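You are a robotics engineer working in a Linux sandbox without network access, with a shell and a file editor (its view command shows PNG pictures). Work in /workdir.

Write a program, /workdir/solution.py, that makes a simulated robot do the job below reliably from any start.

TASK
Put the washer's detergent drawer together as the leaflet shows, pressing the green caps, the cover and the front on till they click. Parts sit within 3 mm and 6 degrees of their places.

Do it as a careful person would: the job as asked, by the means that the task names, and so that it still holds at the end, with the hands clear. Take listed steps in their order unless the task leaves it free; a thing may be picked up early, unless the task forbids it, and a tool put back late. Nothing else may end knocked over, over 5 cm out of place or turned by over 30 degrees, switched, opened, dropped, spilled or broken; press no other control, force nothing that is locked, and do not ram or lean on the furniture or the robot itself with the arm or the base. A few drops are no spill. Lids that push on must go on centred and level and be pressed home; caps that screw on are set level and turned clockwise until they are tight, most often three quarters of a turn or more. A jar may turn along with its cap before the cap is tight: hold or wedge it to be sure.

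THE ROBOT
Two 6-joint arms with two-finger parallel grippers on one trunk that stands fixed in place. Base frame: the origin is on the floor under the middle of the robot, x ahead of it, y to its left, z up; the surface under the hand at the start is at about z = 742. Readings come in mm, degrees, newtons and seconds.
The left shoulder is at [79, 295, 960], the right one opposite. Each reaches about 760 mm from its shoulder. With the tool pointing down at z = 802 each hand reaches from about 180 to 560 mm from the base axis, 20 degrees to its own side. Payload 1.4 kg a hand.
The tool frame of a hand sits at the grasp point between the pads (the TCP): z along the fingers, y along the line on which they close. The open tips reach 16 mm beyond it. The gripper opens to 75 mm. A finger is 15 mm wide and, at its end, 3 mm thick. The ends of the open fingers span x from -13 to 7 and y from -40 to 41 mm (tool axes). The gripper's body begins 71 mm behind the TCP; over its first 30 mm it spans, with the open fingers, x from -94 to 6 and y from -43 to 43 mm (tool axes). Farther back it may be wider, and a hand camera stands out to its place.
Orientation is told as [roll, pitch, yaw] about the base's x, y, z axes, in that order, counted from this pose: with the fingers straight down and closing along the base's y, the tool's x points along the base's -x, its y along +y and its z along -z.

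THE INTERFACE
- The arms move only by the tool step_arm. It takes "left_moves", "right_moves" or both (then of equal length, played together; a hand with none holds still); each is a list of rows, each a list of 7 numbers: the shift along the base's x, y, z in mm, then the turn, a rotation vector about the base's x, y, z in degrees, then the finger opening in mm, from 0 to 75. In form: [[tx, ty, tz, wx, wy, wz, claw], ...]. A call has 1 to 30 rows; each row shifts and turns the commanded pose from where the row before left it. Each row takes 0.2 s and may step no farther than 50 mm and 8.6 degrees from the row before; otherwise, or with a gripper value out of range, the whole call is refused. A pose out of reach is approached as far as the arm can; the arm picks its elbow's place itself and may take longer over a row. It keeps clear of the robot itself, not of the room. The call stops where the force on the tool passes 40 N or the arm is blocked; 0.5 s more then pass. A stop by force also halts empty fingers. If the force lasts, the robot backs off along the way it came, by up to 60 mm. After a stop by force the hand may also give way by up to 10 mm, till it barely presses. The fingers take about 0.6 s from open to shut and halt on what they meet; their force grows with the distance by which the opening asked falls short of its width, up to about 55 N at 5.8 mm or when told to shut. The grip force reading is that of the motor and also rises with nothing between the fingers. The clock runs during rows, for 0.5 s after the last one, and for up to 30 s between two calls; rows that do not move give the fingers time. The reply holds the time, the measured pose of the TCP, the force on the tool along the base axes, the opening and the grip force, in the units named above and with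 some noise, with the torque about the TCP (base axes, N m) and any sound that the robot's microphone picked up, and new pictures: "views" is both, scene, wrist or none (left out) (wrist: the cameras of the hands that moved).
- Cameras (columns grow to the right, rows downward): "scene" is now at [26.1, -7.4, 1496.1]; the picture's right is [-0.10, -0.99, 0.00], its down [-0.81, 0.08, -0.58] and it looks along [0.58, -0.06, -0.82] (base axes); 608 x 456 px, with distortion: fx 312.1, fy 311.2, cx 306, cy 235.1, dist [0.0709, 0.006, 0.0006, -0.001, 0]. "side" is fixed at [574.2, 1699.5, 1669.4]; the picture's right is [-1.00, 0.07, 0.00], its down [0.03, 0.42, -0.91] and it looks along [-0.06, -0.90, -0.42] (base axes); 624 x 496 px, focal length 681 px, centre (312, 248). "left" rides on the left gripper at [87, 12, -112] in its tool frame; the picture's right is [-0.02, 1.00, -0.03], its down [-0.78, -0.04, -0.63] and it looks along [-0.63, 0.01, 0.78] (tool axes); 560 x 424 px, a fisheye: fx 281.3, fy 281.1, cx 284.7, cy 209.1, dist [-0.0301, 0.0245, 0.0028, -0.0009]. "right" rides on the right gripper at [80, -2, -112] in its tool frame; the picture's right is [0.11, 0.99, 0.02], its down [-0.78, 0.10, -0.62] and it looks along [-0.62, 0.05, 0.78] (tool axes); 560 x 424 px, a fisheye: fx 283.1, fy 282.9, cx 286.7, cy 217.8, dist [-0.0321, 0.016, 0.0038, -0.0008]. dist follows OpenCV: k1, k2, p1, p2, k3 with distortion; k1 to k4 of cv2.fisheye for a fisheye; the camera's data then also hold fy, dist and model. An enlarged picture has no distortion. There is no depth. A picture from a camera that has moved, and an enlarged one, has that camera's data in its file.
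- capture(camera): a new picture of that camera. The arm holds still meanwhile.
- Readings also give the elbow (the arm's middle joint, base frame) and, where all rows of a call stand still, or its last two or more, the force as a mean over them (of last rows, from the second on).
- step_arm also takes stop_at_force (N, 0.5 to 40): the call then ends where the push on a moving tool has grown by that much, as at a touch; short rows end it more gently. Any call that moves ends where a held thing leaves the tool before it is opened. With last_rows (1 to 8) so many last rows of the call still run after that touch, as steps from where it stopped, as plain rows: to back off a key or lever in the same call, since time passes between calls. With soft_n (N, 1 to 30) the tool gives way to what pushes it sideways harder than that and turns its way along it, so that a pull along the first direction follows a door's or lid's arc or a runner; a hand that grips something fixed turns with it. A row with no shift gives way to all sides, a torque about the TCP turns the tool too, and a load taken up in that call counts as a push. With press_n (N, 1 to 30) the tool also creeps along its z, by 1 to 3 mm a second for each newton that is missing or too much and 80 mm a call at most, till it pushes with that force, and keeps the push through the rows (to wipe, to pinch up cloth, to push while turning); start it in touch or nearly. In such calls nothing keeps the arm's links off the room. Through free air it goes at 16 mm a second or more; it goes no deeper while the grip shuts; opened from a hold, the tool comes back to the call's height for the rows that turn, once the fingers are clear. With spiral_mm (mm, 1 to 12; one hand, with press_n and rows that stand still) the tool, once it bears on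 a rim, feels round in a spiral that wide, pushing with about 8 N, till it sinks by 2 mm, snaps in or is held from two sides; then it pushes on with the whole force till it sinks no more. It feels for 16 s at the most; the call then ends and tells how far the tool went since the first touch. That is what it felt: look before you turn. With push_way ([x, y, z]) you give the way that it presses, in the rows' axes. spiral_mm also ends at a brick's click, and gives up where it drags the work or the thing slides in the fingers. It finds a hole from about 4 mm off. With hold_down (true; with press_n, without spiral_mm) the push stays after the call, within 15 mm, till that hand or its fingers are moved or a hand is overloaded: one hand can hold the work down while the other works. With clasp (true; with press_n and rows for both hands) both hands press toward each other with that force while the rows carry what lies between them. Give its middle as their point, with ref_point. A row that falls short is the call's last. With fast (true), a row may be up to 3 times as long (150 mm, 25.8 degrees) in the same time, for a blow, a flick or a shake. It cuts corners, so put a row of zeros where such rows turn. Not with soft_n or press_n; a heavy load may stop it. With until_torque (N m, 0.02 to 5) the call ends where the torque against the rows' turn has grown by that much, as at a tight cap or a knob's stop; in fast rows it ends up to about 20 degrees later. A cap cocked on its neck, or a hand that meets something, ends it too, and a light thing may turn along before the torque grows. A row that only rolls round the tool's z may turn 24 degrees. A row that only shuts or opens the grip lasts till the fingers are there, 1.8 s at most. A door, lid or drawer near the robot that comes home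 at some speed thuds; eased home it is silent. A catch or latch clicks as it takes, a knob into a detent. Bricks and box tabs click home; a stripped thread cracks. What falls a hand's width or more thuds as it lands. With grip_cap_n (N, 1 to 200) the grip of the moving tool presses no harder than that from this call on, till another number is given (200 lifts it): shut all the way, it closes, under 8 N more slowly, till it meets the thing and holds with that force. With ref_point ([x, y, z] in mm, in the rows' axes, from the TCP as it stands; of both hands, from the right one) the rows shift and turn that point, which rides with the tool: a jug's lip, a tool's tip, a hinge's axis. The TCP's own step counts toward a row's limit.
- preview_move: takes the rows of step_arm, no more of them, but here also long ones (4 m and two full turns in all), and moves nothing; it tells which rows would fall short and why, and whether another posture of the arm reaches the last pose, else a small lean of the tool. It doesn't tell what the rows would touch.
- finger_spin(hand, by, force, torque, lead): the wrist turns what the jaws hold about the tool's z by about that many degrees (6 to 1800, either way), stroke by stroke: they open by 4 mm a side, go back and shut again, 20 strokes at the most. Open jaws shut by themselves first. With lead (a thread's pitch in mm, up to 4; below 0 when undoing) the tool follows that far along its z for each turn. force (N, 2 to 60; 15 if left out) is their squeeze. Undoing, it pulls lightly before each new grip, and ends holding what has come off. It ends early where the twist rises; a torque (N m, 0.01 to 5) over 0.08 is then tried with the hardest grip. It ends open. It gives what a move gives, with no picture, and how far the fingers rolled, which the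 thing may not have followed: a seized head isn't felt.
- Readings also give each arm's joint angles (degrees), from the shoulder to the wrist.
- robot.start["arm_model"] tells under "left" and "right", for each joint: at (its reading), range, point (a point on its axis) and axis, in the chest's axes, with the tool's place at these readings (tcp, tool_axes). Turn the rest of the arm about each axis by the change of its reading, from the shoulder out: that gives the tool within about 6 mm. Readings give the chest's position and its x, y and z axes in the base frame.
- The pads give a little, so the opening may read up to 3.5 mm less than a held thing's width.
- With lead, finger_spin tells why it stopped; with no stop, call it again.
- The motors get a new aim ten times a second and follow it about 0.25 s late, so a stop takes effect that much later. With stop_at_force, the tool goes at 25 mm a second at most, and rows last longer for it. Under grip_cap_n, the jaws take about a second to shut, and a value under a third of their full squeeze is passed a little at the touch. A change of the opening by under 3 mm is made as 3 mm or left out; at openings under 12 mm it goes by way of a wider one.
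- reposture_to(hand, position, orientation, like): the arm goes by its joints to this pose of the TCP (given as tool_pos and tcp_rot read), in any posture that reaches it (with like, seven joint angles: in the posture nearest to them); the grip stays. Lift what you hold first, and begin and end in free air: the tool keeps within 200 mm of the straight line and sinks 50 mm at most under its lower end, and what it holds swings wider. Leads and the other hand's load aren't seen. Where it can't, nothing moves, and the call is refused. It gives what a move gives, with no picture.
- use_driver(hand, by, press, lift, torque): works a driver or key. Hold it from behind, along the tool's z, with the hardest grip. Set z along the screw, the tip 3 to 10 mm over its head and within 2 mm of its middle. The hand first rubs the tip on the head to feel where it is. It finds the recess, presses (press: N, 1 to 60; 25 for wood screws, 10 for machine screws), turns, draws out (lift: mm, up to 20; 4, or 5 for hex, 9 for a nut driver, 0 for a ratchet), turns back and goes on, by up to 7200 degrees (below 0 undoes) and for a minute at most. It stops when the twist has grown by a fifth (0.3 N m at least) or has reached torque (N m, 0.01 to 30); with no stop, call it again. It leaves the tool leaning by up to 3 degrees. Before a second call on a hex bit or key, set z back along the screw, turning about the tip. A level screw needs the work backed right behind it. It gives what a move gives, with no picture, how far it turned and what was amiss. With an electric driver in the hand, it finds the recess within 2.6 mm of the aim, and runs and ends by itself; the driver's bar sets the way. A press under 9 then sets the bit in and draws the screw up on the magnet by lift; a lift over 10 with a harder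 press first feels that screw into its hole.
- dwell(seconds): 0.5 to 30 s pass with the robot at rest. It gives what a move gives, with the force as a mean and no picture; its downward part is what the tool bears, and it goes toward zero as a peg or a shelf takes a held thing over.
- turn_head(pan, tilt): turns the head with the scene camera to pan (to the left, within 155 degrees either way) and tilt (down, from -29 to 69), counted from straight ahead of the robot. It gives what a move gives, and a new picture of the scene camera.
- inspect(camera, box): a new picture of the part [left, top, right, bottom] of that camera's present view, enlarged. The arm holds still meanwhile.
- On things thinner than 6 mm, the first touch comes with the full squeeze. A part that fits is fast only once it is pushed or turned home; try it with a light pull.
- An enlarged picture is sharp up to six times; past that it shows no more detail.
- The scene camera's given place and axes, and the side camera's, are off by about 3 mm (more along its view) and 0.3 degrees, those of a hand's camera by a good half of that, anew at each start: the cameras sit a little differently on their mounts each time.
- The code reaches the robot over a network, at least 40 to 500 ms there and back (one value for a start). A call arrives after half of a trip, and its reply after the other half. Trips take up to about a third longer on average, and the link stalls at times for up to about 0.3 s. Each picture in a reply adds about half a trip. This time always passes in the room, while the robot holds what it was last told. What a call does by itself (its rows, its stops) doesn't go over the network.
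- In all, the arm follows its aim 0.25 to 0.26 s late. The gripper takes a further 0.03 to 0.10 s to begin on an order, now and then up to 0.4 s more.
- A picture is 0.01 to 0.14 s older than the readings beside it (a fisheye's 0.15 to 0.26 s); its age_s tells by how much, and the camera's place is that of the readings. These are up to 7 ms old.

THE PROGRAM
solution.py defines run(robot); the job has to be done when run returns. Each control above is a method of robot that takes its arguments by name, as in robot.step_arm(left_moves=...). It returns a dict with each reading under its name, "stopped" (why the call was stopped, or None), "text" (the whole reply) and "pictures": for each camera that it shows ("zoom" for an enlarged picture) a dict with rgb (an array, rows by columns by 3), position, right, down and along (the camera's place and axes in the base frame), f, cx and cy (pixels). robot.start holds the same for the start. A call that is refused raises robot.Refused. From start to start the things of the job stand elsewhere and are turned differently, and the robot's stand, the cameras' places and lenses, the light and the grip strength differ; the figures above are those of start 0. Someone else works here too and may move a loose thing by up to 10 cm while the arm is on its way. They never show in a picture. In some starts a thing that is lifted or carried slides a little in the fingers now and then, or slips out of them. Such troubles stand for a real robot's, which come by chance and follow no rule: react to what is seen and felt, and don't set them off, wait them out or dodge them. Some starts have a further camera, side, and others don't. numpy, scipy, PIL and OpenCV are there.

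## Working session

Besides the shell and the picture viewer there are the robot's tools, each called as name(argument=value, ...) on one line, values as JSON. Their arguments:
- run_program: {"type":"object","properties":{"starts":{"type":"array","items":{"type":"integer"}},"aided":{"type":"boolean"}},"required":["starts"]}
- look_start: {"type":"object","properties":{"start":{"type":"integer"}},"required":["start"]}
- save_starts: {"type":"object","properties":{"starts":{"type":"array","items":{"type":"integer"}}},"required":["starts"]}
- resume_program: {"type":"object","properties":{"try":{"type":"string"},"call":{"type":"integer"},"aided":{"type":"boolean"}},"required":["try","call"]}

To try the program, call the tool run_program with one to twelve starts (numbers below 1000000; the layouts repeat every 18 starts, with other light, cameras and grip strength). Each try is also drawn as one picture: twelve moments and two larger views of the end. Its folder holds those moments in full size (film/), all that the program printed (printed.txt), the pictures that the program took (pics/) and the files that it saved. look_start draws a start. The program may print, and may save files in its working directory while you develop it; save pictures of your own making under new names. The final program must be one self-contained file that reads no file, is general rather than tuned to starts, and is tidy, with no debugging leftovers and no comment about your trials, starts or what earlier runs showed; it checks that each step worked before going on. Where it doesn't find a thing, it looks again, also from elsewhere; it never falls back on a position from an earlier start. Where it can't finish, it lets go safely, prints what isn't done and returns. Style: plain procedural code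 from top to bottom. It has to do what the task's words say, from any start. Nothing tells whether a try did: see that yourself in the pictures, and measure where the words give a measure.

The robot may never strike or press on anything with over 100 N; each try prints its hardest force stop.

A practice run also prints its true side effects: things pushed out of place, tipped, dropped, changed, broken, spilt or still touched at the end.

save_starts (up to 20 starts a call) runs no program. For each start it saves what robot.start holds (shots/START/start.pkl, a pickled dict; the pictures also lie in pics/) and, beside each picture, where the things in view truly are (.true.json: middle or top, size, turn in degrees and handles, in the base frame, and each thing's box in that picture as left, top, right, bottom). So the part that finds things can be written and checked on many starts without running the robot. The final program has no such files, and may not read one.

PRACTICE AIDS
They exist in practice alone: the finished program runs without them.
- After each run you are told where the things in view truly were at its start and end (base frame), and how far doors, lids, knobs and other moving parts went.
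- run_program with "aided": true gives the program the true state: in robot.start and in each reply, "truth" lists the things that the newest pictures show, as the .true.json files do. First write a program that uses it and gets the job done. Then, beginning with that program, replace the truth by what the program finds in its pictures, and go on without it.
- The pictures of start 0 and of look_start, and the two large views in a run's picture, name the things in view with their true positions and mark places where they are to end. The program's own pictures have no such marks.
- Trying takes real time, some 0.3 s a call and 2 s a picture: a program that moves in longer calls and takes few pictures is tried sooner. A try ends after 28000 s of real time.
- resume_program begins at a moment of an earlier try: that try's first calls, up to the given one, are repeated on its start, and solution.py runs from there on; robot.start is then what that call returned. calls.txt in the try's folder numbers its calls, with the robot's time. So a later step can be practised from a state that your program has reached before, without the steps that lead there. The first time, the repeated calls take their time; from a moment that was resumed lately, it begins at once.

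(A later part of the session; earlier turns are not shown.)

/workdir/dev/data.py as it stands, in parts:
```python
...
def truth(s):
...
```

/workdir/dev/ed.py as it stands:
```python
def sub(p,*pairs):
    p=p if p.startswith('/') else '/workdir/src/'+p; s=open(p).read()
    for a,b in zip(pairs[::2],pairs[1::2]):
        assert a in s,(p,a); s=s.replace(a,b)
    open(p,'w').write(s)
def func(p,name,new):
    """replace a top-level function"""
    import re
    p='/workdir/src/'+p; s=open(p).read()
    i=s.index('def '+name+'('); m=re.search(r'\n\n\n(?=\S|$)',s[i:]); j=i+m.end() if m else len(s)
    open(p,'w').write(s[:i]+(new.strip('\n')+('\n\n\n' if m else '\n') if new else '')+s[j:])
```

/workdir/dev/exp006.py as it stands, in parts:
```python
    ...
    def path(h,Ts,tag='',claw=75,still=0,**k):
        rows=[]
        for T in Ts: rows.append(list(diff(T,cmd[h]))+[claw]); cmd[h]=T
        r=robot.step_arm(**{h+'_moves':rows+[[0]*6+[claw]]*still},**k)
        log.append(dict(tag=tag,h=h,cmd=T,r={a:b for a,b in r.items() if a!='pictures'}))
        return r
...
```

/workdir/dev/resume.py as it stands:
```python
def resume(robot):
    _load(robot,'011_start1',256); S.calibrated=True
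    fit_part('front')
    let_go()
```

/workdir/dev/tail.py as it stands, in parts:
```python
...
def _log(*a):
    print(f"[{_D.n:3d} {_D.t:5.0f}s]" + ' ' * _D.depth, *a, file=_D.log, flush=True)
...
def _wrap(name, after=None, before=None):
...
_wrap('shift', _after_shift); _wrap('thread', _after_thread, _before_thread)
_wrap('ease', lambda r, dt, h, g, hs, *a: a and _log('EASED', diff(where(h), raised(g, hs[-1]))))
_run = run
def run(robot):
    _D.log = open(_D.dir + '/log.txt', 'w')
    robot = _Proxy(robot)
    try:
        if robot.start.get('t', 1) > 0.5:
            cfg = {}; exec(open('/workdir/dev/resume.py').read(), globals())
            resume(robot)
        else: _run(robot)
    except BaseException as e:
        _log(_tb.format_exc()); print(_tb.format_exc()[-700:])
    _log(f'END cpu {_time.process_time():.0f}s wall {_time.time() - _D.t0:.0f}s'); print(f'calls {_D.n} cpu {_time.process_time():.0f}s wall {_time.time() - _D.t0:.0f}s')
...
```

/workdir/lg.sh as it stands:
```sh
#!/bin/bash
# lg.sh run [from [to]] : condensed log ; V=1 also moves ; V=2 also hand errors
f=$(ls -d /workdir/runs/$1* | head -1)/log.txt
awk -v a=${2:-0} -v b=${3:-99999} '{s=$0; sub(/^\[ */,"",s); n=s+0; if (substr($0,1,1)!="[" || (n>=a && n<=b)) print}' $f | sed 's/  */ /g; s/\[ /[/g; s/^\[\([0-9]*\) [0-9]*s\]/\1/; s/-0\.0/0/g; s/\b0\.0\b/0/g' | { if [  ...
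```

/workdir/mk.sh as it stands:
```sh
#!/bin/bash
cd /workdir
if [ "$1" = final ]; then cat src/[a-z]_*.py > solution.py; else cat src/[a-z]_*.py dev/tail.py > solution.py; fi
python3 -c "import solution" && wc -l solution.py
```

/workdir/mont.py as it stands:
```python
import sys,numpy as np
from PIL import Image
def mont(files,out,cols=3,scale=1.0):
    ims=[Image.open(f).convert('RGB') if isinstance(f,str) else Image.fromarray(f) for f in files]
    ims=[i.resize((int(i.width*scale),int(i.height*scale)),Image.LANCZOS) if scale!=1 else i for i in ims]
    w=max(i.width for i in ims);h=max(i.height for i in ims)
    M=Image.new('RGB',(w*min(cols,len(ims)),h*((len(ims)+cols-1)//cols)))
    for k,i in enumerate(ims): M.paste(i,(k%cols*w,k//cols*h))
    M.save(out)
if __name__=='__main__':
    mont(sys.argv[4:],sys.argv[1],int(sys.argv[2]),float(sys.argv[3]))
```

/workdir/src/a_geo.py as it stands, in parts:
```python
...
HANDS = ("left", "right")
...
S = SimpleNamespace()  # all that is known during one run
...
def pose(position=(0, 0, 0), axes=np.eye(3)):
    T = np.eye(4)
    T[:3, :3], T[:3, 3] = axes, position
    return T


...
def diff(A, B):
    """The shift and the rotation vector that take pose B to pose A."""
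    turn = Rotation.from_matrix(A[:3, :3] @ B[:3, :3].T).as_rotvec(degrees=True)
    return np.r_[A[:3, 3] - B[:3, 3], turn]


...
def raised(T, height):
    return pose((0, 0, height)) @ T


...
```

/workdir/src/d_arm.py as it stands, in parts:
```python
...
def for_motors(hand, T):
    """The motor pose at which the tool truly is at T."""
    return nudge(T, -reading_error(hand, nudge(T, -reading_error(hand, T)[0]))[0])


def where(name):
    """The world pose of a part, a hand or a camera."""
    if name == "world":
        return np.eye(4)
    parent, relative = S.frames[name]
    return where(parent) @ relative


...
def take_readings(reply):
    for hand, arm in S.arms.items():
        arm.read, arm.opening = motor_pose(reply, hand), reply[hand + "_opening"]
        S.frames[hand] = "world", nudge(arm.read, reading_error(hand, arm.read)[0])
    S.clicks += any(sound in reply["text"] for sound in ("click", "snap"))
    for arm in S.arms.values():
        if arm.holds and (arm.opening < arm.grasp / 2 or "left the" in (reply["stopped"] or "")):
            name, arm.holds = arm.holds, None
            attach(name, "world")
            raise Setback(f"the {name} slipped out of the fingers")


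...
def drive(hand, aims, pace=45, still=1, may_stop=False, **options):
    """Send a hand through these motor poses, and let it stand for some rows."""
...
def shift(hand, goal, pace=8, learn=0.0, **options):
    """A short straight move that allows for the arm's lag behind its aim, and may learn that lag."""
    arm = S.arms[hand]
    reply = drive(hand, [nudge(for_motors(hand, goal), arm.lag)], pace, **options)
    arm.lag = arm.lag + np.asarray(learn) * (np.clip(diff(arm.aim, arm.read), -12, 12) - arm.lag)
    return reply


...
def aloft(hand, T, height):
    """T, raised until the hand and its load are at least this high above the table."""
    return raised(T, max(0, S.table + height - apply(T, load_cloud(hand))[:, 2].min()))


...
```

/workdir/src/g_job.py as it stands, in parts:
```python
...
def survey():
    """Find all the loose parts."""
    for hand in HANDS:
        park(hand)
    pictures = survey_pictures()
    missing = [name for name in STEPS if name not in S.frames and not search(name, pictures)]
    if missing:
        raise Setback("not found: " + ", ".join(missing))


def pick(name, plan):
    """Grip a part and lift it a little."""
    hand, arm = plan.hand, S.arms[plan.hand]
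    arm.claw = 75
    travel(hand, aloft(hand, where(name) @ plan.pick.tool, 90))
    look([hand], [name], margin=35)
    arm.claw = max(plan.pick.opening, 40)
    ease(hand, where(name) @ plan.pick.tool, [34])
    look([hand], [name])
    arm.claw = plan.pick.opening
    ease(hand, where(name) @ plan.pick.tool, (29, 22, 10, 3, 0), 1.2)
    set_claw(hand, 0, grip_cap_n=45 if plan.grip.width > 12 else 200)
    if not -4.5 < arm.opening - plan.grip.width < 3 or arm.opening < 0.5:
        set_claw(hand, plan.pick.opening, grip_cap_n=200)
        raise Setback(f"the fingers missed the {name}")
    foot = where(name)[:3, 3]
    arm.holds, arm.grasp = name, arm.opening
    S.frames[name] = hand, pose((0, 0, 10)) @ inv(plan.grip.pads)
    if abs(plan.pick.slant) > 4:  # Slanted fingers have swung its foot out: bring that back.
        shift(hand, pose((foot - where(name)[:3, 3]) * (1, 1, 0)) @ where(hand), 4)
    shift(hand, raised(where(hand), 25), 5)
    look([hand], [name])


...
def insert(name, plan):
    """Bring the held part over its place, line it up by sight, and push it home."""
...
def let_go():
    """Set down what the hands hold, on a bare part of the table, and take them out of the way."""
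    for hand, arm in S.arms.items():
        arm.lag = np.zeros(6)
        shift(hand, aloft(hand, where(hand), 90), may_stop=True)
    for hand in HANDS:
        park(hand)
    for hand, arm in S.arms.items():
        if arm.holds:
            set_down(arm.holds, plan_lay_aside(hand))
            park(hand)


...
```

```bash
cd /workdir && V=1 W=400 ./lg.sh 016
```

```text
256 > fit_part front
256 PLAN right cost 22 lean 0 w 8 pick 21/28 put 2/18 end [420.5 -65.0 746.1 0.2 0.1 44.8]
256 > pick front
257 . r 20 [345.1 -278.0 0.7] at [653.1 -219.2 872.8] F [-3.8 0.3 0.4] o 75.0 0 
258 REG ['right'] {'front': 0.78} (0.3s)
258 front [647.1 -215.6 749.1 -0.5 0.1 -93.4] moved [1.4 -0.1 0 0 0.2 0]
259 . r 3 [5.5 -1.8 -12.6] at [655.4 -222.9 855.0] F [-2.3 1.1 -0.2] o 40.0 0 
260 REG ['right'] {'front': 0.71} (0.4s)
260 front [646.8 -215.8 749.1 -0.5 0.1 -93.3] moved [-0.3 -0.2 0 0 0 0]
261 . r 2 [-0.3 1.0 -4.1] at [654.3 -223.2 847.1] F [6.0 0.2 0.4] o 28.0 0.1 
262 . r 2 [0.6 1.9 -4.0] at [657.1 -222.1 847.1] F [0.6 -0.3 -0.4] o 28.0 0.1 
263 . r 3 [-1.3 1.4 -13.2] at [657.0 -220.7 834.5] F [4.6 0.2 -0.5] o 28.0 0 
264 . r 2 [-1.2 0.6 -7.9] at [654.7 -219.5 826.2] F [3.1 -0.7 0.4] o 28.0 0 
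265 . r 2 [0.1 -0.1 -3.1] at [655.5 -219.9 826.3] F [0.8 -0.3 0.3] o 28.0 0.1 
266 . r 2 [-0.3 0.1 -1.9] at [656.3 -219.8 825.5] F [1.6 0.5 0.2] o 28.0 0.1 
267 . r 2 [-0.8 0 -1.5] at [654.3 -219.9 818.1] F [2.8 -0.6 0.1] o 28.0 0.1 
268 . r 2 [0.4 0.1 3.0] at [654.0 -219.8 819.3] F [-0.8 -0.8 -0.9] o 28.0 0 
269 . r 2 [0.6 0 2.3] at [655.9 -219.4 825.9] F [-1.8 -0.3 -1.1] o 28.0 0.1 
269 EASED [0.9 0.4 2.8 -0.1 -0.3 0.3]
270 . r 4 [0 0 0] at [655.0 -218.8 826.5] F [-0.2 -0.4 -0.6] o 8.2 58.0 {'grip_cap_n': 200} 
271 . r 7 [-20.1 2.0 1.4] at [636.1 -218.9 825.9] F [4.2 -0.1 2.7] o 8.0 58.0 
272 . r 6 [1.2 -1.7 24.8] at [626.9 -219.5 838.8] F [-0.7 0 -1.8] o 7.2 57.9 
273 REG ['right'] {'front': 0.78} (0.2s)
273 front [630.2 -218.2 761.3 10.0 0.1 -93.4] moved [-1.4 -5.5 4.7 4.9 -0.2 0.3]
273 > insert front
274 . r 30 [-183.0 133.0 56.5] at [452.1 -86.0 904.9] F [14.0 5.7 2.1] o 7.0 58.3 
275 . r 8 [-28.8 14.6 -11.1] at [424.3 -73.2 892.6] F [11.9 6.8 0.7] o 7.0 58.2 
275 plan_watch (array([370.9, 97.2, 996.1]), array([-24.3, 2.9, 88.5, 60.5, 29.8, 43.1])) (0.7s)
276 . l 11 [-61.5 -58.9 76.3] at [374.4 105.4 980.6] F [1.3 0.3 0.1] o 75.0 0.1 
278 REG ['left', 'right'] {'shell': 0.83, 'front': 0.74} (1.1s)
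278 shell [351.2 4.2 746.1 -0.1 0.2 45.9] moved [-1.2 0.6 0 -0.2 -0.1 1.1]
278 front [423.4 -76.0 820.6 2.0 1.1 42.6] moved [0 4.0 0.1 -3.6 0 -0.3] VS SEAT [-7.6 -11.2 74.0 2.1 0.9 -3.4]
279 . r 4 [-6.1 13.0 -13.8] at [416.4 -60.0 878.3] F [-4.9 -3.5 -1.7] o 7.0 57.3 
281 REG ['left', 'right'] {'shell': 0.8, 'front': 0.79} (1.0s)
281 shell [351.2 4.4 746.0 -0.1 0.2 45.9] moved [0 0.1 0 0 0 0]
281 front [419.7 -65.9 806.9 -0.1 0.9 45.1] moved [0 0.1 0.2 -0.1 0 0] VS SEAT [-3.1 -1.5 60.4 0 0.7 -0.9]
282 . r 2 [0.1 1.7 -3.6] at [417.1 -57.2 876.6] F [3.7 1.4 0.1] o 7.0 58.3 
283 . r 2 [-0.3 -0.3 -3.5] at [416.5 -58.2 875.5] F [-1.7 -1.9 -0.8] o 7.0 58.1 
284 . r 2 [0.1 0.3 -4.2] at [418.4 -56.5 874.3] F [0.1 -0.3 1.1] o 7.0 57.8 
285 . r 2 [-1.1 -0.7 -3.5] at [416.0 -58.2 869.9] F [-2.3 -1.8 -0.7] o 7.0 58.3 
286 . r 6 [0.3 0.2 -8.4] at [418.0 -57.8 863.2] F [6.6 4.8 -0.1] o 7.0 57.8 
286 THREAD True 5 [1.7 1.1 6.5 -0.1] [-0.6 -0.5 2.2 0.1] [1.4 0 -4.5 -0.1]
287 . r 17 [-1.2 -1.0 -62.1] at [417.4 -57.6 829.3] F [1.2 1.8 -0.6] o 7.0 58.1 {'stop_at_force': 7} !! stopped in row 10 (right hand)
287 lower -> 11.25398905106556
288 . r 14 [-0.8 -1.5 -49.7] at [416.8 -59.2 817.4] F [-3.5 -1.4 0.2] o 7.0 57.9 {'stop_at_force': 16} !! heard: snap | stopped in row 12 (right hand)
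288 lower -> -0.6218688246872262
288 > release right 18
289 . r 4 [0 0 0] at [417.1 -59.1 817.3] F [-3.4 -1.3 0.1] o 17.9 0.1 {'grip_cap_n': 200} 
290 . r 7 [0.3 0.7 34.9] at [416.2 -58.8 846.2] F [-0.4 -0.9 -0.7] o 17.9 0 
292 REG ['left', 'right'] {'shell': 0.82, 'front': 0.8} (1.1s)
292 shell [351.6 3.5 746.0 -0.2 0.2 45.9] moved [0.4 -0.8 0 0 -0.1 0]
292 front [420.6 -63.3 747.3 0 0 46.1] moved [-0.4 0.4 1.4 0.2 0 0.2] VS SEAT [0.1 0.6 0.7 0.2 -0.2 0.3]
292 > let_go
293 . l 2 [0.4 0.6 -3.7] at [374.9 105.4 974.5] F [1.5 -1.3 0.3] o 75.0 0.1 
294 . r 2 [2.0 -3.0 -5.0] at [419.4 -59.4 848.4] F [-2.5 -1.5 0.3] o 17.9 0 
295 . l 30 [-224.8 414.2 -30.5] at [151.7 521.7 947.5] F [1.1 0.9 0.5] o 75.0 0 
296 . l 1 [0 0 0] at [151.8 521.7 947.5] F [1.2 0.4 0.2] o 75.0 0 
297 . r 30 [-263.6 -461.5 102.9] at [156.1 -521.2 949.9] F [1.4 -1.5 0.9] o 17.9 0 
298 . r 3 [-2.7 0.3 -0.1] at [153.1 -522.5 949.9] F [0.4 -1.6 0.1] o 17.9 0 
298 END cpu 7s wall 85s
```

```bash
cd /workdir && cat > /tmp/e.py <<'EOF'
import sys; sys.path.insert(0,'/workdir/dev')
from ed import *
func('d_arm.py','ease','''
def ease(hand, goal, heights):
    """Come down on the goal in small steps, so that the aim is mended on the way."""
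    for height in heights:
        shift(hand, raised(goal, height), learn=0.6)
''')
sub('g_job.py','''    ease(hand, where(name) @ plan.pick.tool, (29, 22, 10, 3, 0), 1.2)
''','''    goal = where(name) @ plan.pick.tool
    ease(hand, goal, (29, 22, 10, 4))
    arm.claw = min(arm.claw, plan.grip.width + 8)
    for _ in range(5):
        if diff(where(hand), goal)[2] > 1:
            ease(hand, goal, [-0.5])
''','''    foot = where(name)[:3, 3]
''','','''    if abs(plan.pick.slant) > 4:  # Slanted fingers have swung its foot out: bring that back.
        shift(hand, pose((foot - where(name)[:3, 3]) * (1, 1, 0)) @ where(hand), 4)
''','','''        arm.lag = np.zeros(6)
        shift(hand, aloft(hand, where(hand), 90), may_stop=True)
''','''        if aloft(hand, where(hand), 80)[2, 3] > where(hand)[2, 3]:
            drive(hand, [for_motors(hand, aloft(hand, where(hand), 100))], 10, may_stop=True)
''','''    for hand, arm in S.arms.items():
        if aloft(''','''    for hand in HANDS:
        if aloft(''')
sub('/workdir/dev/tail.py',"""_wrap('ease', lambda r, dt, h, g, hs, *a: a and _log('EASED', diff(where(h), raised(g, hs[-1]))))
""","")
EOF
python3 /tmp/e.py && ./mk.sh
```

```text
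1454 solution.py
```

run_program(starts=[30,31,32,33])

```text
start 30: the program ran to its end; ended at 877 s after 518 calls; force stops 0; side effects: disp siphon0 is still touched; picture: runs/017_start30/film.png
truly, at the start (base frame, mm): detergent drawer shell middle [545.0, 95.0, 765.0], turned 130.0 degrees; softener cup middle [494.0, 265.0, 767.0], turned -73.0 degrees; bleach cup middle [495.0, 349.0, 767.0], turned 43.0 degrees; liquid gate middle [555.0, -227.0, 775.0], turned 98.0 degrees; powder sieve middle [401.0, 246.0, 774.0], turned -175.0 degrees; siphon cap middle [409.0, 340.0, 772.0], turned -62.0 degrees; siphon cap middle [426.0, 299.0, 772.0], turned -20.0 degrees; cup cover middle [494.0, -225.0, 758.0], turned -75.0 degrees; drawer front middle [615.0, -202.0, 777.0], turned -77.0 degrees; grey cup tray middle [459.0, 306.0, 749.0], turned -91.0 degrees; grey panel tray middle [550.0, -217.0, 748.0], turned -77.0 degrees; green t-shirt middle [469.0, 631.0, 776.0], its own corners (two of the hem, then the upper outer ends) [[389.0, 626.0, 744.0], [462.0, 653.0, 742.0], [499.0, 535.0, 741.0], [402.0, 696.0, 743.0]], the middle of its top edge [568.0, 590.0, 742.0], 17% lying open
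truly, at the end (base frame, mm): detergent drawer shell middle [362.0, -9.0, 765.0], turned -136.0 degrees; softener cup middle [422.0, -34.0, 767.0], turned -136.0 degrees; bleach cup middle [383.0, -73.0, 767.0], turned -135.0 degrees; liquid gate middle [555.0, -227.0, 775.0], turned 98.0 degrees; powder sieve middle [401.0, 246.0, 774.0], turned -175.0 degrees; siphon cap middle [216.0, 278.0, 833.0], turned 87.0 degrees; siphon cap middle [429.0, -41.0, 779.0], turned -168.0 degrees; cup cover middle [494.0, -225.0, 758.0], turned -75.0 degrees; drawer front middle [615.0, -202.0, 777.0], turned -77.0 degrees; grey panel tray middle [550.0, -217.0, 748.0], turned -77.0 degrees; grey cup tray middle [459.0, 306.0, 749.0], turned -91.0 degrees; detergent drawer leaflet middle [768.0, 102.0, 868.0], turned -83.0 degrees; green t-shirt middle [469.0, 631.0, 776.0], its own corners (two of the hem, then the upper outer ends) [[389.0, 626.0, 744.0], [462.0, 653.0, 742.0], [499.0, 535.0, 741.0], [402.0, 696.0, 743.0]], the middle of its top edge [568.0, 590.0, 742.0], 17% lying open; blue head tray middle [720.0, -259.0, 561.0], turned -55.0 degrees
Stopped because the left hand did not arrive. Not fitted: second cap, cover, sieve, gate, front.
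The hands may not be clear: the left hand did not arrive.
calls 518 cpu 138s wall 953s

start 31: the program ran to its end; ended at 305 s after 95 calls; force stops 0; side effects: none; picture: runs/017_start31/film.png
truly, at the start (base frame, mm): detergent drawer shell middle [529.0, 139.0, 773.0], turned 56.0 degrees; softener cup middle [509.0, 319.0, 775.0], turned -84.0 degrees; bleach cup middle [448.0, 398.0, 775.0], turned -116.0 degrees; liquid gate middle [560.0, -125.0, 783.0], turned 99.0 degrees; powder sieve middle [434.0, 277.0, 782.0], turned -97.0 degrees; siphon cap middle [371.0, 364.0, 780.0], turned -130.0 degrees; siphon cap middle [384.0, 340.0, 780.0], turned 127.0 degrees; cup cover middle [494.0, -117.0, 766.0], turned -74.0 degrees; drawer front middle [588.0, -127.0, 785.0], turned 98.0 degrees; grey cup tray middle [448.0, 347.0, 757.0], turned -67.0 degrees; grey panel tray middle [542.0, -128.0, 756.0], turned -81.0 degrees
truly, at the end (base frame, mm): detergent drawer shell middle [296.0, 28.0, 773.0], turned -137.0 degrees; softener cup middle [509.0, 319.0, 775.0], turned -84.0 degrees; bleach cup middle [448.0, 398.0, 775.0], turned -116.0 degrees; liquid gate middle [560.0, -125.0, 783.0], turned 99.0 degrees; powder sieve middle [434.0, 277.0, 782.0], turned -97.0 degrees; siphon cap middle [371.0, 364.0, 780.0], turned -130.0 degrees; siphon cap middle [384.0, 340.0, 780.0], turned 127.0 degrees; cup cover middle [494.0, -117.0, 766.0], turned -74.0 degrees; drawer front middle [588.0, -127.0, 785.0], turned 98.0 degrees; grey cup tray middle [448.0, 347.0, 757.0], turned -67.0 degrees; green t-shirt middle [481.0, 678.0, 784.0], its own corners (two of the hem, then the upper outer ends) [[401.0, 675.0, 752.0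], [475.0, 700.0, 750.0], [509.0, 582.0, 749.0], [415.0, 744.0, 751.0]], the middle of its top edge [579.0, 635.0, 750.0], 17% lying open; carousel arm middle [309.0, 667.0, 586.0], turned -85.0 degrees; carousel arm middle [342.0, 670.0, 586.0], turned -85.0 degrees; carousel arm middle [376.0, 673.0, 586.0], turned -85.0 degrees
Stopped because the softener cup is not where it was expected. Not fitted: softener cup, bleach cup, first cap, second cap, cover, sieve, gate, front.
calls 95 cpu 113s wall 361s

start 32: the program ran to its end; ended at 720 s after 359 calls; force stops 1, the hardest at 75 N; side effects: none; picture: runs/017_start32/film.png
truly, at the start (base frame, mm): detergent drawer shell middle [528.0, 170.0, 760.0], turned -97.0 degrees; softener cup middle [488.0, 321.0, 762.0], turned -172.0 degrees; bleach cup middle [512.0, 400.0, 762.0], turned 91.0 degrees; liquid gate middle [490.0, -195.0, 770.0], turned 85.0 degrees; powder sieve middle [420.0, 315.0, 769.0], turned 148.0 degrees; siphon cap middle [401.0, 413.0, 767.0], turned 165.0 degrees; siphon cap middle [412.0, 379.0, 767.0], turned -34.0 degrees; cup cover middle [423.0, -181.0, 753.0], turned 91.0 degrees; drawer front middle [554.0, -178.0, 772.0], turned -90.0 degrees; grey panel tray middle [487.0, -177.0, 743.0], turned -90.0 degrees; grey cup tray middle [467.0, 353.0, 744.0], turned -87.0 degrees
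truly, at the end (base frame, mm): detergent drawer shell middle [327.0, 36.0, 760.0], turned 45.0 degrees; softener cup middle [266.0, 62.0, 762.0], turned 45.0 degrees; bleach cup middle [306.0, 101.0, 762.0], turned 45.0 degrees; liquid gate middle [348.0, 14.0, 770.0], turned 45.0 degrees; powder sieve middle [369.0, -7.0, 769.0], turned 99.0 degrees; siphon cap middle [299.0, 108.0, 774.0], turned 120.0 degrees; siphon cap middle [259.0, 69.0, 774.0], turned -95.0 degrees; cup cover middle [285.0, 79.0, 791.0], turned 45.0 degrees; drawer front middle [395.0, -33.0, 769.0], turned 44.0 degrees; grey cup tray middle [467.0, 353.0, 744.0], turned -87.0 degrees; green t-shirt middle [513.0, 657.0, 771.0], its own corners (two of the hem, then the upper outer ends) [[433.0, 661.0, 739.0], [509.0, 679.0, 737.0], [532.0, 558.0, 736.0], [453.0, 729.0, 738.0]], the middle of its top edge [607.0, 605.0, 737.0], 17% lying open; carousel arm middle [344.0, 662.0, 573.0], turned -95.0 degrees
calls 359 cpu 131s wall 820s

start 33: the program ran to its end; ended at 143 s after 64 calls; force stops 0; side effects: none; picture: runs/017_start33/film.png
truly, at the start (base frame, mm): detergent drawer shell middle [535.0, -12.0, 766.0], turned 13.0 degrees; softener cup middle [511.0, 212.0, 768.0], turned 149.0 degrees; bleach cup middle [535.0, 287.0, 768.0], turned 138.0 degrees; liquid gate middle [517.0, -279.0, 776.0], turned 107.0 degrees; powder sieve middle [432.0, 197.0, 775.0], turned 85.0 degrees; siphon cap middle [449.0, 287.0, 772.0], turned 38.0 degrees; siphon cap middle [442.0, 238.0, 772.0], turned -100.0 degrees; cup cover middle [447.0, -282.0, 759.0], turned 78.0 degrees; drawer front middle [564.0, -281.0, 777.0], turned -92.0 degrees; grey cup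 tray middle [487.0, 241.0, 751.0], turned -94.0 degrees; grey panel tray middle [500.0, -278.0, 750.0], turned -92.0 degrees; green t-shirt middle [571.0, 543.0, 777.0], its own corners (two of the hem, then the upper outer ends) [[491.0, 554.0, 745.0], [568.0, 566.0, 743.0], [580.0, 444.0, 743.0], [517.0, 620.0, 745.0]], the middle of its top edge [659.0, 483.0, 744.0], 17% lying open
truly, at the end (base frame, mm): detergent drawer shell middle [535.0, -12.0, 766.0], turned 13.0 degrees; softener cup middle [511.0, 212.0, 768.0], turned 149.0 degrees; bleach cup middle [535.0, 287.0, 768.0], turned 138.0 degrees; liquid gate middle [517.0, -279.0, 776.0], turned 107.0 degrees; powder sieve middle [432.0, 197.0, 775.0], turned 85.0 degrees; siphon cap middle [449.0, 287.0, 772.0], turned 38.0 degrees; siphon cap middle [442.0, 238.0, 772.0], turned -100.0 degrees; cup cover middle [447.0, -282.0, 759.0], turned 78.0 degrees; drawer front middle [564.0, -281.0, 777.0], turned -92.0 degrees
Stopped because not found: first cap, second cap. Not fitted: softener cup, bleach cup, first cap, second cap, cover, sieve, gate, front.
calls 64 cpu 94s wall 239s
```

```bash
cd /workdir; for d in runs/017*; do echo == $d; grep -h "SETBACK\|Error\|END" $d/log.txt | cut -c1-200; done
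```

```text
== runs/017_start30
[ 47   141s]   SETBACK set_down the shell slipped out of the fingers
[ 58   183s]   SETBACK pick the shell is not where it was expected
[505   864s]   SETBACK insert the second cap does not go in
[508   867s]  SETBACK let_go the left hand did not arrive
[510   869s]  SETBACK let_go the left hand did not arrive
[512   871s]  SETBACK let_go the left hand did not arrive
[514   873s]  SETBACK let_go the left hand did not arrive
[516   875s]  SETBACK let_go the left hand did not arrive
[518   877s]  SETBACK let_go the left hand did not arrive
[518   877s] END cpu 138s wall 953s
== runs/017_start31
[ 64   206s]   SETBACK pick the softener cup is not where it was expected
[ 70   223s]   SETBACK pick the softener cup is not where it was expected
[ 76   241s]   SETBACK pick the softener cup is not where it was expected
[ 82   259s]   SETBACK pick the softener cup is not where it was expected
[ 88   277s]   SETBACK pick the softener cup is not where it was expected
[ 94   295s]   SETBACK pick the softener cup is not where it was expected
[ 95   305s] END cpu 113s wall 361s
== runs/017_start32
[247   510s]    SETBACK release the left hand was stopped in row 1 (left hand): the force on the tool passed its limit at 75 N (the readings are from after the stop); the commanded pose is now the mea
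[287   580s]   SETBACK pick the left hand did not arrive
[359   720s] END cpu 131s wall 820s
== runs/017_start33
[ 32    82s]  SETBACK survey not found: first cap, second cap
[ 39    82s]  SETBACK survey not found: first cap, second cap
[ 45    82s]  SETBACK survey not found: first cap, second cap
[ 50    82s]  SETBACK survey not found: first cap, second cap
[ 55    82s]  SETBACK survey not found: first cap, second cap
[ 64    82s]  SETBACK survey not found: first cap, second cap
[ 64    82s] END cpu 94s wall 239s
```

```bash
cd /workdir && V=1 ./lg.sh 017_start30 42 60 | cut -c1-250; echo; ./lg.sh 017_start30 60 600 | grep "THREAD\|fit_part\|PLAN\|lower" | cut -c1-150
```

```text
42 . l 2 [0.1 0.7 -4.9] at [510.3 141.1 786.9] F [-0.1 -0.1 -0.2] o 11.0 0.1 
43 . l 2 [-0.1 -0.5 -0.9] at [509.9 140.8 785.7] F [-2.2 0.7 0.7] o 11.0 0 
44 . l 4 [0 0 0] at [510.8 140.4 784.7] F [2.3 -0.2 1.2] o 2.6 53.0 {'grip_cap_n': 200} 
45 . l 6 [0.9 -0.2 24.2] at [507.5 141.4 799.6] F [-3.2 0.7 -2.3] o 2.6 53.2 
46 REG ['left'] {'shell': 0.87} (0.2s)
46 shell [541.9 98.3 753.1 0.7 -1.3 129.8] moved [-1.3 0.5 0.7 -0.3 0.2 0]
46 > set_down shell 30
47 . l 22 [-132.6 -98.0 0.4] at [504.4 139.9 816.5] F [-2.7 0.6 -0.4] o 0 40.7 !! stopped in row 5 (left hand): the held thing left the tool; the commanded pose is now the measured one
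47 SETBACK set_down the shell slipped out of the fingers
47 > let_go
48 . l 6 [0.1 -0.9 41.6] at [505.3 139.9 854.3] F [2.1 -0.6 0] o 0 40.9 
49 . l 30 [-354.6 380.2 92.0] at [150.9 519.5 949.8] F [1.4 1.1 0.6] o 0 40.6 
49 > locate shell
50 CONFIRM shell False [] [0.45, 0.44, 0.34] [526.4 97.5 761.1 0.8 -1.7 129.5] 0.997 o050_shell.jpg (0.4s)
54 CONFIRM shell True [0.91, 0.55, 0.54, 0.5, 0.48] [0.9, 0.9, 0.42] [540.4 99.3 740.9 0 0 129.3] 0.997 o054_shell.jpg (0.3s)
54 search shell True (21.2s)
54 > move_shell
55 plan_bench left cost 23 lean 0 w 3 pick 4/23 put 0/13 end [340.0 0 740.9 0 0 45.0] (2.0s)
55 PLAN left cost 23 lean 0 w 3 pick 4/23 put 0/13 end [340.0 0 740.9 0 0 45.0]
55 > pick shell
56 . l 28 [356.4 -375.8 -102.1] at [507.7 143.7 851.0] F [-2.3 1.7 0.2] o 74.8 0 
57 REG ['left'] {'shell': 0} (0.6s)
57 shell [540.4 99.3 740.9 0 0 129.3] moved [0 0 0 0 0 0]
58 REG ['left'] {'shell': 0} (1.2s)
58 shell [540.4 99.3 740.9 0 0 129.3] moved [0 0 0 0 0 0]
58 SETBACK pick the shell is not where it was expected
58 > let_go
59 . l 30 [-356.4 375.8 102.1] at [150.4 518.8 949.5] F [1.7 2.2 1.0] o 74.8 0 
60 . l 1 [0 0 0] at [150.4 518.8 949.5] F [1.0 1.7 0.7] o 74.8 0 
60 > locate shell

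66 PLAN left cost 27 lean 0 w 3 pick 15/23 put 0/13 end [350.0 0 740.9 0 0 -135.0]
81 lower -> 13.34416582110316
82 lower -> 1.7795738062338842
87 > fit_part softener cup
87 PLAN left cost 5 lean 0 w 54 pick 1/74 put 4/64 end [412.8 -25.7 745.1 -0.2 0 -134.7]
111 THREAD True 5 [-0.9 -0.3 1.0 0] [-0.8 -0.4 1.1 0] [0.4 -0.1 -4.0 0.1]
112 lower -> 26.14973034647926
113 lower -> 010012531653160295
117 > fit_part bleach cup
117 PLAN left cost 5 lean 0 w 54 pick 1/74 put 4/64 end [374.9 -64.5 745.4 -0.1 -0.1 -134.7]
143 THREAD True 5 [0.6 0.5 1.8 0] [-0.4 -0.5 -3.4 -0.2] [-0.2 -0.3 -5.4 -0.2]
144 lower -> 25.073345638468027
145 lower -> 0.026794359529162648
149 > fit_part first cap
149 PLAN left cost 10 lean 0 w 15 pick 0/35 put 10/22 end [420.2 -33.5 752.3 0 -0.8 -134.5]
173 THREAD True 4 [-0.3 0.3 0.2 -0.2] [1.0 -0.7 -7.8 -0.1]
174 lower -> 24.85411333453135
175 lower -> 1.5762994740296108
176 lower -> -0.47827866616364645
180 > fit_part second cap
180 PLAN left cost 15 lean 0 w 15 pick 0/35 put 15/22 end [385.6 -74.3 751.9 -0.2 -0.2 -135.0]
292 THREAD False 16 [-141.9 350.5 66.6 -89.2] [-141.0 350.4 66.1 -89.2] [-140.7 350.8 64.9 -88.9] [-137.4 353.0 62.9 -87.1] [-133.6 355.1 60.8 -85.6] 
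383 THREAD False 16 [-128.7 369.4 44.4 -74.2] [-128.7 369.4 44.4 -74.2] [-129.1 369.9 43.8 -73.7] [-128.4 369.4 43.2 -73.2] [-128.6 370.4 42.6 -72.4] 
474 THREAD False 16 [-147.3 370.1 26.4 -64.1] [-147.3 370.1 26.4 -64.1] [-148.7 370.8 26.0 -63.6] [-149.2 371.4 26.8 -62.6] [-152.0 370.8 24.9 -61.7] 
505 THREAD False 16 [-180.0 365.1 19.0 -52.9] [-180.2 364.8 19.0 -52.9] [-180.2 364.8 19.0 -52.9] [-180.3 365.9 20.1 -52.4] [-180.3 365.9 20.1 -52.4] 
```

```bash
cd /workdir && ./lg.sh 017_start31 15 70 | grep -v "^[0-9]* search" | cut -c1-170; echo; ./lg.sh 017_start33 15 33 | cut -c1-170
```

```text
16 REG ['right', 'left'] {'shell': 0.9, 'left': 0.95} (0.5s)
16 shell [529.9 137.6 749.3 -0.5 -0.1 56.4] moved [0 0 0 0 0 0]
16 > locate shell 10
20 CONFIRM shell True [] [0.89, 0.89, 0.31] [531.7 138.0 746.8 -0.4 -0.1 56.3] 0.985 o020_shell.jpg (0.5s)
20 > survey
24 CONFIRM softener cup True [0.87, 0.87, 0.85, 0.78, 0.78] [0.93, 0.93, 0.71, 0.83, 0.71] [511.7 318.3 748.5 -0.1 -0.4 -84.3] 0.985 o024_softenercup.jpg (0.4s)
25 CONFIRM bleach cup True [0.94, 0.94, 0.93, 0.81, 0.81] [0.93, 0.93, 0.54, 0.8, 0.6] [449.1 396.6 750.7 0 -0.3 -115.9] 0.985 o025_bleachcup.jpg (0.4s)
26 CONFIRM first cap True [0.92, 0.92, 0.92, 0.68, 0.68] [0.92, 0.92] [387.1 339.0 748.7 -0.3 -0.1 0.6] 0.985 o026_firstcap.jpg (0.1s)
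27 CONFIRM second cap True [0.92, 0.92, 0.68, 0.65, 0.55] [0.92, 0.92] [372.8 362.9 748.8 -0.3 -0.1 -0.8] 0.985 o027_secondcap.jpg (0.1s)
28 CONFIRM cover True [0.84, 0.67, 0.65, 0.64, 0.56] [0.88, 0.88, 0.61] [495.5 -118.0 753.7 0.2 -0.4 -74.4] 0.985 o028_cover.jpg (0.3s)
29 CONFIRM sieve True [0.91, 0.91, 0.51, 0.45, 0.39] [0.94, 0.93] [435.5 274.8 751.4 -0.1 -0.2 0.5] 0.985 o029_sieve.jpg (0.2s)
30 CONFIRM gate True [0.91, 0.91, 0.91, 0.91, 0.73] [0.91, 0.91] [562.9 -126.4 751.9 -0.2 0.1 99.3] 0.985 o030_gate.jpg (0.2s)
31 CONFIRM front True [0.8, 0.76, 0.71, 0.7, 0.66] [0.86, 0.86, 0.79] [591.3 -128.6 751.4 -0.2 0.3 98.2] 0.985 o031_front.jpg (0.2s)
31 > move_shell
32 plan_bench left cost 33 lean 0 w 3 pick 1/23 put 2/13 end [340.0 15.0 746.8 0 0 -135.0] (2.9s)
32 PLAN left cost 33 lean 0 w 3 pick 1/23 put 2/13 end [340.0 15.0 746.8 0 0 -135.0]
32 > pick shell
34 REG ['left'] {'shell': 0.52} (2.4s)
34 shell [530.6 138.2 746.8 -0.6 -0.1 57.1] moved [-1.1 0.2 0 -0.1 -0.2 0.9]
36 REG ['left'] {'shell': 0.55} (1.0s)
36 shell [529.3 137.5 746.6 -0.9 -0.8 57.7] moved [-1.3 -0.6 -0.2 0.4 -0.6 0.5]
48 REG ['left'] {'shell': 0.91} (0.3s)
48 shell [523.6 136.7 756.9 0.3 -4.3 57.8] moved [1.6 0 -0.9 -0.1 -4.1 -0.1]
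48 > set_down shell 30
51 . l 10 [-1.1 1.5 -34.5] at [316.5 22.5 790.1] F [-1.3 0.5 -0.2] o 2.7 54.0 {'stop_at_force': 5} !! stopped in row 3 (left hand)
51 lower -> 16.89529881135661
52 . l 13 [-1.9 2.8 -44.8] at [326.1 21.2 785.8] F [1.2 -0.6 2.4] o 2.7 53.5 {'stop_at_force': 12} !! stopped in row 9 (left hand)
52 lower -> 13.809448245493058
52 > release left 18.7
54 > locate shell 4
57 CONFIRM shell False [] [0.23, 0.22, 0.16] [341.4 -7.1 760.2 2.6 2.3 -137.5] 0.985 o057_shell.jpg (0.3s)
61 CONFIRM shell True [0.91, 0.63, 0.59, 0.52, 0.51] [0.93, 0.93, 0.49] [298.1 26.5 747.7 0.2 0 -136.7] 0.985 o061_shell.jpg (0.4s)
61 > fit_part softener cup
61 PLAN left cost 5 lean 0 w 53 pick 2/73 put 3/63 end [356.9 0 750.8 0.2 0 -136.7]
61 > pick softener cup
63 REG ['left'] {'softener cup': 0} (0.9s)
63 softener cup [511.7 318.3 748.5 -0.1 -0.4 -84.3] moved [0 0 0 0 0 0]
64 REG ['left'] {'softener cup': 0} (0.8s)
64 softener cup [511.7 318.3 748.5 -0.1 -0.4 -84.3] moved [0 0 0 0 0 0]
64 SETBACK pick the softener cup is not where it was expected
64 > let_go
65 > locate shell
66 CONFIRM shell True [] [0.92, 0.92, 0.43] [298.1 26.5 747.6 0.2 0 -136.7] 0.985 o066_shell.jpg (0.3s)
66 > locate softener cup
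67 CONFIRM softener cup True [] [0.93, 0.93, 0.7, 0.83, 0.7] [511.2 318.0 749.2 0 -0.4 -84.3] 0.985 o067_softenercup.jpg (0.3s)
67 > fit_part softener cup
67 PLAN left cost 5 lean 0 w 53 pick 2/73 put 3/63 end [356.9 0 750.8 0.2 0 -136.7]
67 > pick softener cup
69 REG ['left'] {'softener cup': 0} (1.2s)
69 softener cup [511.2 318.0 749.2 0 -0.4 -84.3] moved [0 0 0 0 0 0]
70 REG ['left'] {'softener cup': 0} (1.2s)
70 softener cup [511.2 318.0 749.2 0 -0.4 -84.3] moved [0 0 0 0 0 0]
70 SETBACK pick the softener cup is not where it was expected
70 > let_go

15 REG ['left'] {'shell': 0.68} (2.5s)
15 shell [530.3 -16.5 739.0 -0.1 0.2 12.0] moved [0.2 0 0 0 0 -0.4]
17 REG ['left', 'right'] {'shell': 0.76, 'right': 0.95} (2.3s)
17 shell [530.2 -16.4 739.1 -0.1 0.1 12.1] moved [-0.1 0.1 0.1 0 0 0.2]
17 > locate shell 10
22 CONFIRM shell True [] [0.73, 0.73, 0.36] [524.4 -16.3 747.4 -0.1 0.1 12.6] 0.956 o022_shell.jpg (0.5s)
22 > survey
26 CONFIRM softener cup True [0.87, 0.87, 0.87, 0.72, 0.72] [0.89, 0.89, 0.63, 0.71, 0.64] [500.2 206.8 750.9 0.4 -0.2 149.0] 0.956 o026_softenercup.jpg (0.4s)
26 search softener cup True (3.0s)
27 CONFIRM bleach cup True [0.75, 0.74, 0.74, 0.63, 0.63] [0.82, 0.82, 0.54, 0.67, 0.56] [527.1 282.6 746.5 0.4 -0.1 138.2] 0.956 o027_bleachcup.jpg (0.4s)
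27 search bleach cup True (2.2s)
27 search first cap False (0.7s)
28 CONFIRM second cap False [0.55, 0.54, 0.53, 0.51, 0.5] [0.39, 0.39] [598.1 475.6 749.3 0.1 0 -0.2] 0.956 o028_secondcap.jpg (0.1s)
28 search second cap False (0.9s)
29 CONFIRM cover True [0.79, 0.79, 0.58, 0.58, 0.56] [0.86, 0.86, 0.62] [435.1 -284.3 755.2 -0.1 0.3 78.2] 0.956 o029_cover.jpg (0.3s)
29 search cover True (14.1s)
30 CONFIRM sieve True [0.87, 0.85, 0.62, 0.54, 0.52] [0.89, 0.89] [421.3 191.6 752.1 -0.2 0 1.0] 0.956 o030_sieve.jpg (0.2s)
30 search sieve True (2.9s)
31 CONFIRM gate True [0.9, 0.89, 0.89, 0.47, 0.45] [0.9, 0.9] [507.3 -282.7 751.4 0.2 0.1 107.3] 0.956 o031_gate.jpg (0.2s)
31 search gate True (2.1s)
32 CONFIRM front True [0.7, 0.58, 0.58, 0.57, 0.56] [0.72, 0.73, 0.44] [553.3 -283.9 751.8 -0.2 0 -91.9] 0.956 o032_front.jpg (0.2s)
32 search front True (16.9s)
32 SETBACK survey not found: first cap, second cap
32 > let_go
32 > locate shell
33 CONFIRM shell True [] [0.73, 0.73, 0.36] [524.4 -16.3 747.4 -0.1 0.1 12.6] 0.956 o033_shell.jpg (0.3s)
33 > survey
```

```bash
cd /workdir && V=2 ./lg.sh 017_start31 0 60 | grep "left moved\|right moved" | cut -c1-200; python3 mont.py /tmp/a.png 3 .65 runs/017_start31/o034_shell.jpg runs/017_start31/o036_shell.jpg runs/017_start31/o063_softenercup.jpg; V=2 ./lg.sh 017_start33 0 22 | grep -v " \. " | cut -c1-200; python3 -c "
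import sys; sys.path.insert(0,'dev'); import data
for s in (30,31,32,33): print(data.truth(s)['shell'])"
```

```text
2 left moved [0 0 0 0 0 0] err [0 0 0 0 0 0] mount [0.1 -0.6 0.1 0 -0.1 0]
3 right moved [0 0 0 0 0 0] err [0 0 0 0 0 0] mount [1.9 -1.9 -1.6 0.1 -0.1 0]
11 left moved [1.4 0.4 -1.5 2.8 -0.7 -4.7] err [1.4 0.4 -1.5 2.8 -0.7 -4.7]
14 right moved [-0.8 -8.9 -7.3 -0.5 4.2 -1.4] err [-0.8 -8.9 -7.3 -0.5 4.2 -1.4]
16 right moved [0.4 -1.0 0.4 0.1 0.1 0.1] err [-0.4 -9.9 -6.8 -0.5 4.3 -1.3]
16 left moved [-0.8 0.5 0.5 0.1 -0.1 -0.2] err [0.7 0.9 -1.0 2.9 -0.8 -4.9] mount [0 0 0 0 0 0]
34 left moved [63.7 8.8 -1.9 7.2 -6.1 -4.6] err [63.7 8.8 -1.9 7.2 -6.1 -4.6]
36 left moved [5.5 3.6 2.6 -2.0 2.3 0.6] err [68.9 11.4 -4.5 4.4 -4.3 -4.1]
48 left moved [0 0 0 0 0 0] err [70.4 9.7 -3.4 4.3 -4.3 -3.8]
1 > calibrate
2 REG ['left'] {'left': 0.97} (0.2s)
2 left moved [0 0 0 0 0 0] err [0 0 0 0 0 0] mount [3.4 -1.5 -0.8 0 0 0]
3 REG ['right'] {'right': 0.97} (0.1s)
3 right moved [0 0 0 0 0 0] err [0 0 0 0 0 0] mount [0.2 0.5 -3.1 0 0 0]
3 > locate shell 8 1.5
9 CONFIRM shell True [0.7, 0.53, 0.5, 0.5, 0.43] [0.73, 0.73, 0.36] [530.0 -16.5 739.0 -0.1 0.1 12.6] 0.967 o009_shell.jpg (0.4s)
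9 search shell True (30.7s)
12 REG ['right'] {'shell': 0.73} (2.2s)
12 right moved [-5.1 -7.0 -3.0 -1.9 -0.1 1.7] err [-5.1 -7.0 -3.0 -1.9 -0.1 1.7]
12 shell [530.1 -16.5 739.0 -0.1 0.1 12.4] moved [0.1 0.1 0 0 0 -0.2]
12 plan_watch (array([595.7, 123.3, 924.1]), array([-12.8, 50.5, 35.9, 63.9, 28.1, 39.6])) (0.2s)
15 REG ['left'] {'shell': 0.68} (2.5s)
15 left moved [-5.8 -0.3 0.3 -1.5 0.6 1.2] err [-5.8 -0.3 0.3 -1.5 0.6 1.2]
15 shell [530.3 -16.5 739.0 -0.1 0.2 12.0] moved [0.2 0 0 0 0 -0.4]
17 REG ['left', 'right'] {'shell': 0.76, 'right': 0.95} (2.3s)
17 left moved [-0.3 -2.6 -2.4 0 0 0.1] err [-6.1 -2.9 -2.2 -1.5 0.6 1.3]
17 right moved [1.6 1.4 -2.2 0.1 0 -0.2] err [-3.5 -5.5 -5.2 -1.9 -0.1 1.5] mount [0 0 0 0 0 0]
17 shell [530.2 -16.4 739.1 -0.1 0.1 12.1] moved [-0.1 0.1 0.1 0 0 0.2]
17 > locate shell 10
22 CONFIRM shell True [] [0.73, 0.73, 0.36] [524.4 -16.3 747.4 -0.1 0.1 12.6] 0.956 o022_shell.jpg (0.5s)
22 > survey
{'name': 'detergent drawer shell', 'centre': [545.0, 95.0, 765.0], 'size': [128.0, 182.0, 50.0], 'yaw': 130.0, 'tilt': 0, 'foot_top_z': [740.0, 790.0], 'box': [153, 189, 271, 283]}
{'name': 'detergent drawer shell', 'centre': [529.0, 139.0, 773.0], 'size': [126.0, 180.0, 49.0], 'yaw': 56.0, 'tilt': 0, 'foot_top_z': [748.0, 798.0], 'box': [129, 199, 217, 286]}
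{'name': 'detergent drawer shell', 'centre': [528.0, 170.0, 760.0], 'size': [128.0, 182.0, 50.0], 'yaw': -97.0, 'tilt': 0, 'foot_top_z': [735.0, 785.0], 'box': [134, 140, 231, 238]}
{'name': 'detergent drawer shell', 'centre': [535.0, -12.0, 766.0], 'size': [123.0, 175.0, 48.0], 'yaw': 13.0, 'tilt': 0, 'foot_top_z': [742.0, 790.0], 'box': [17, 223, 104, 292]}
```

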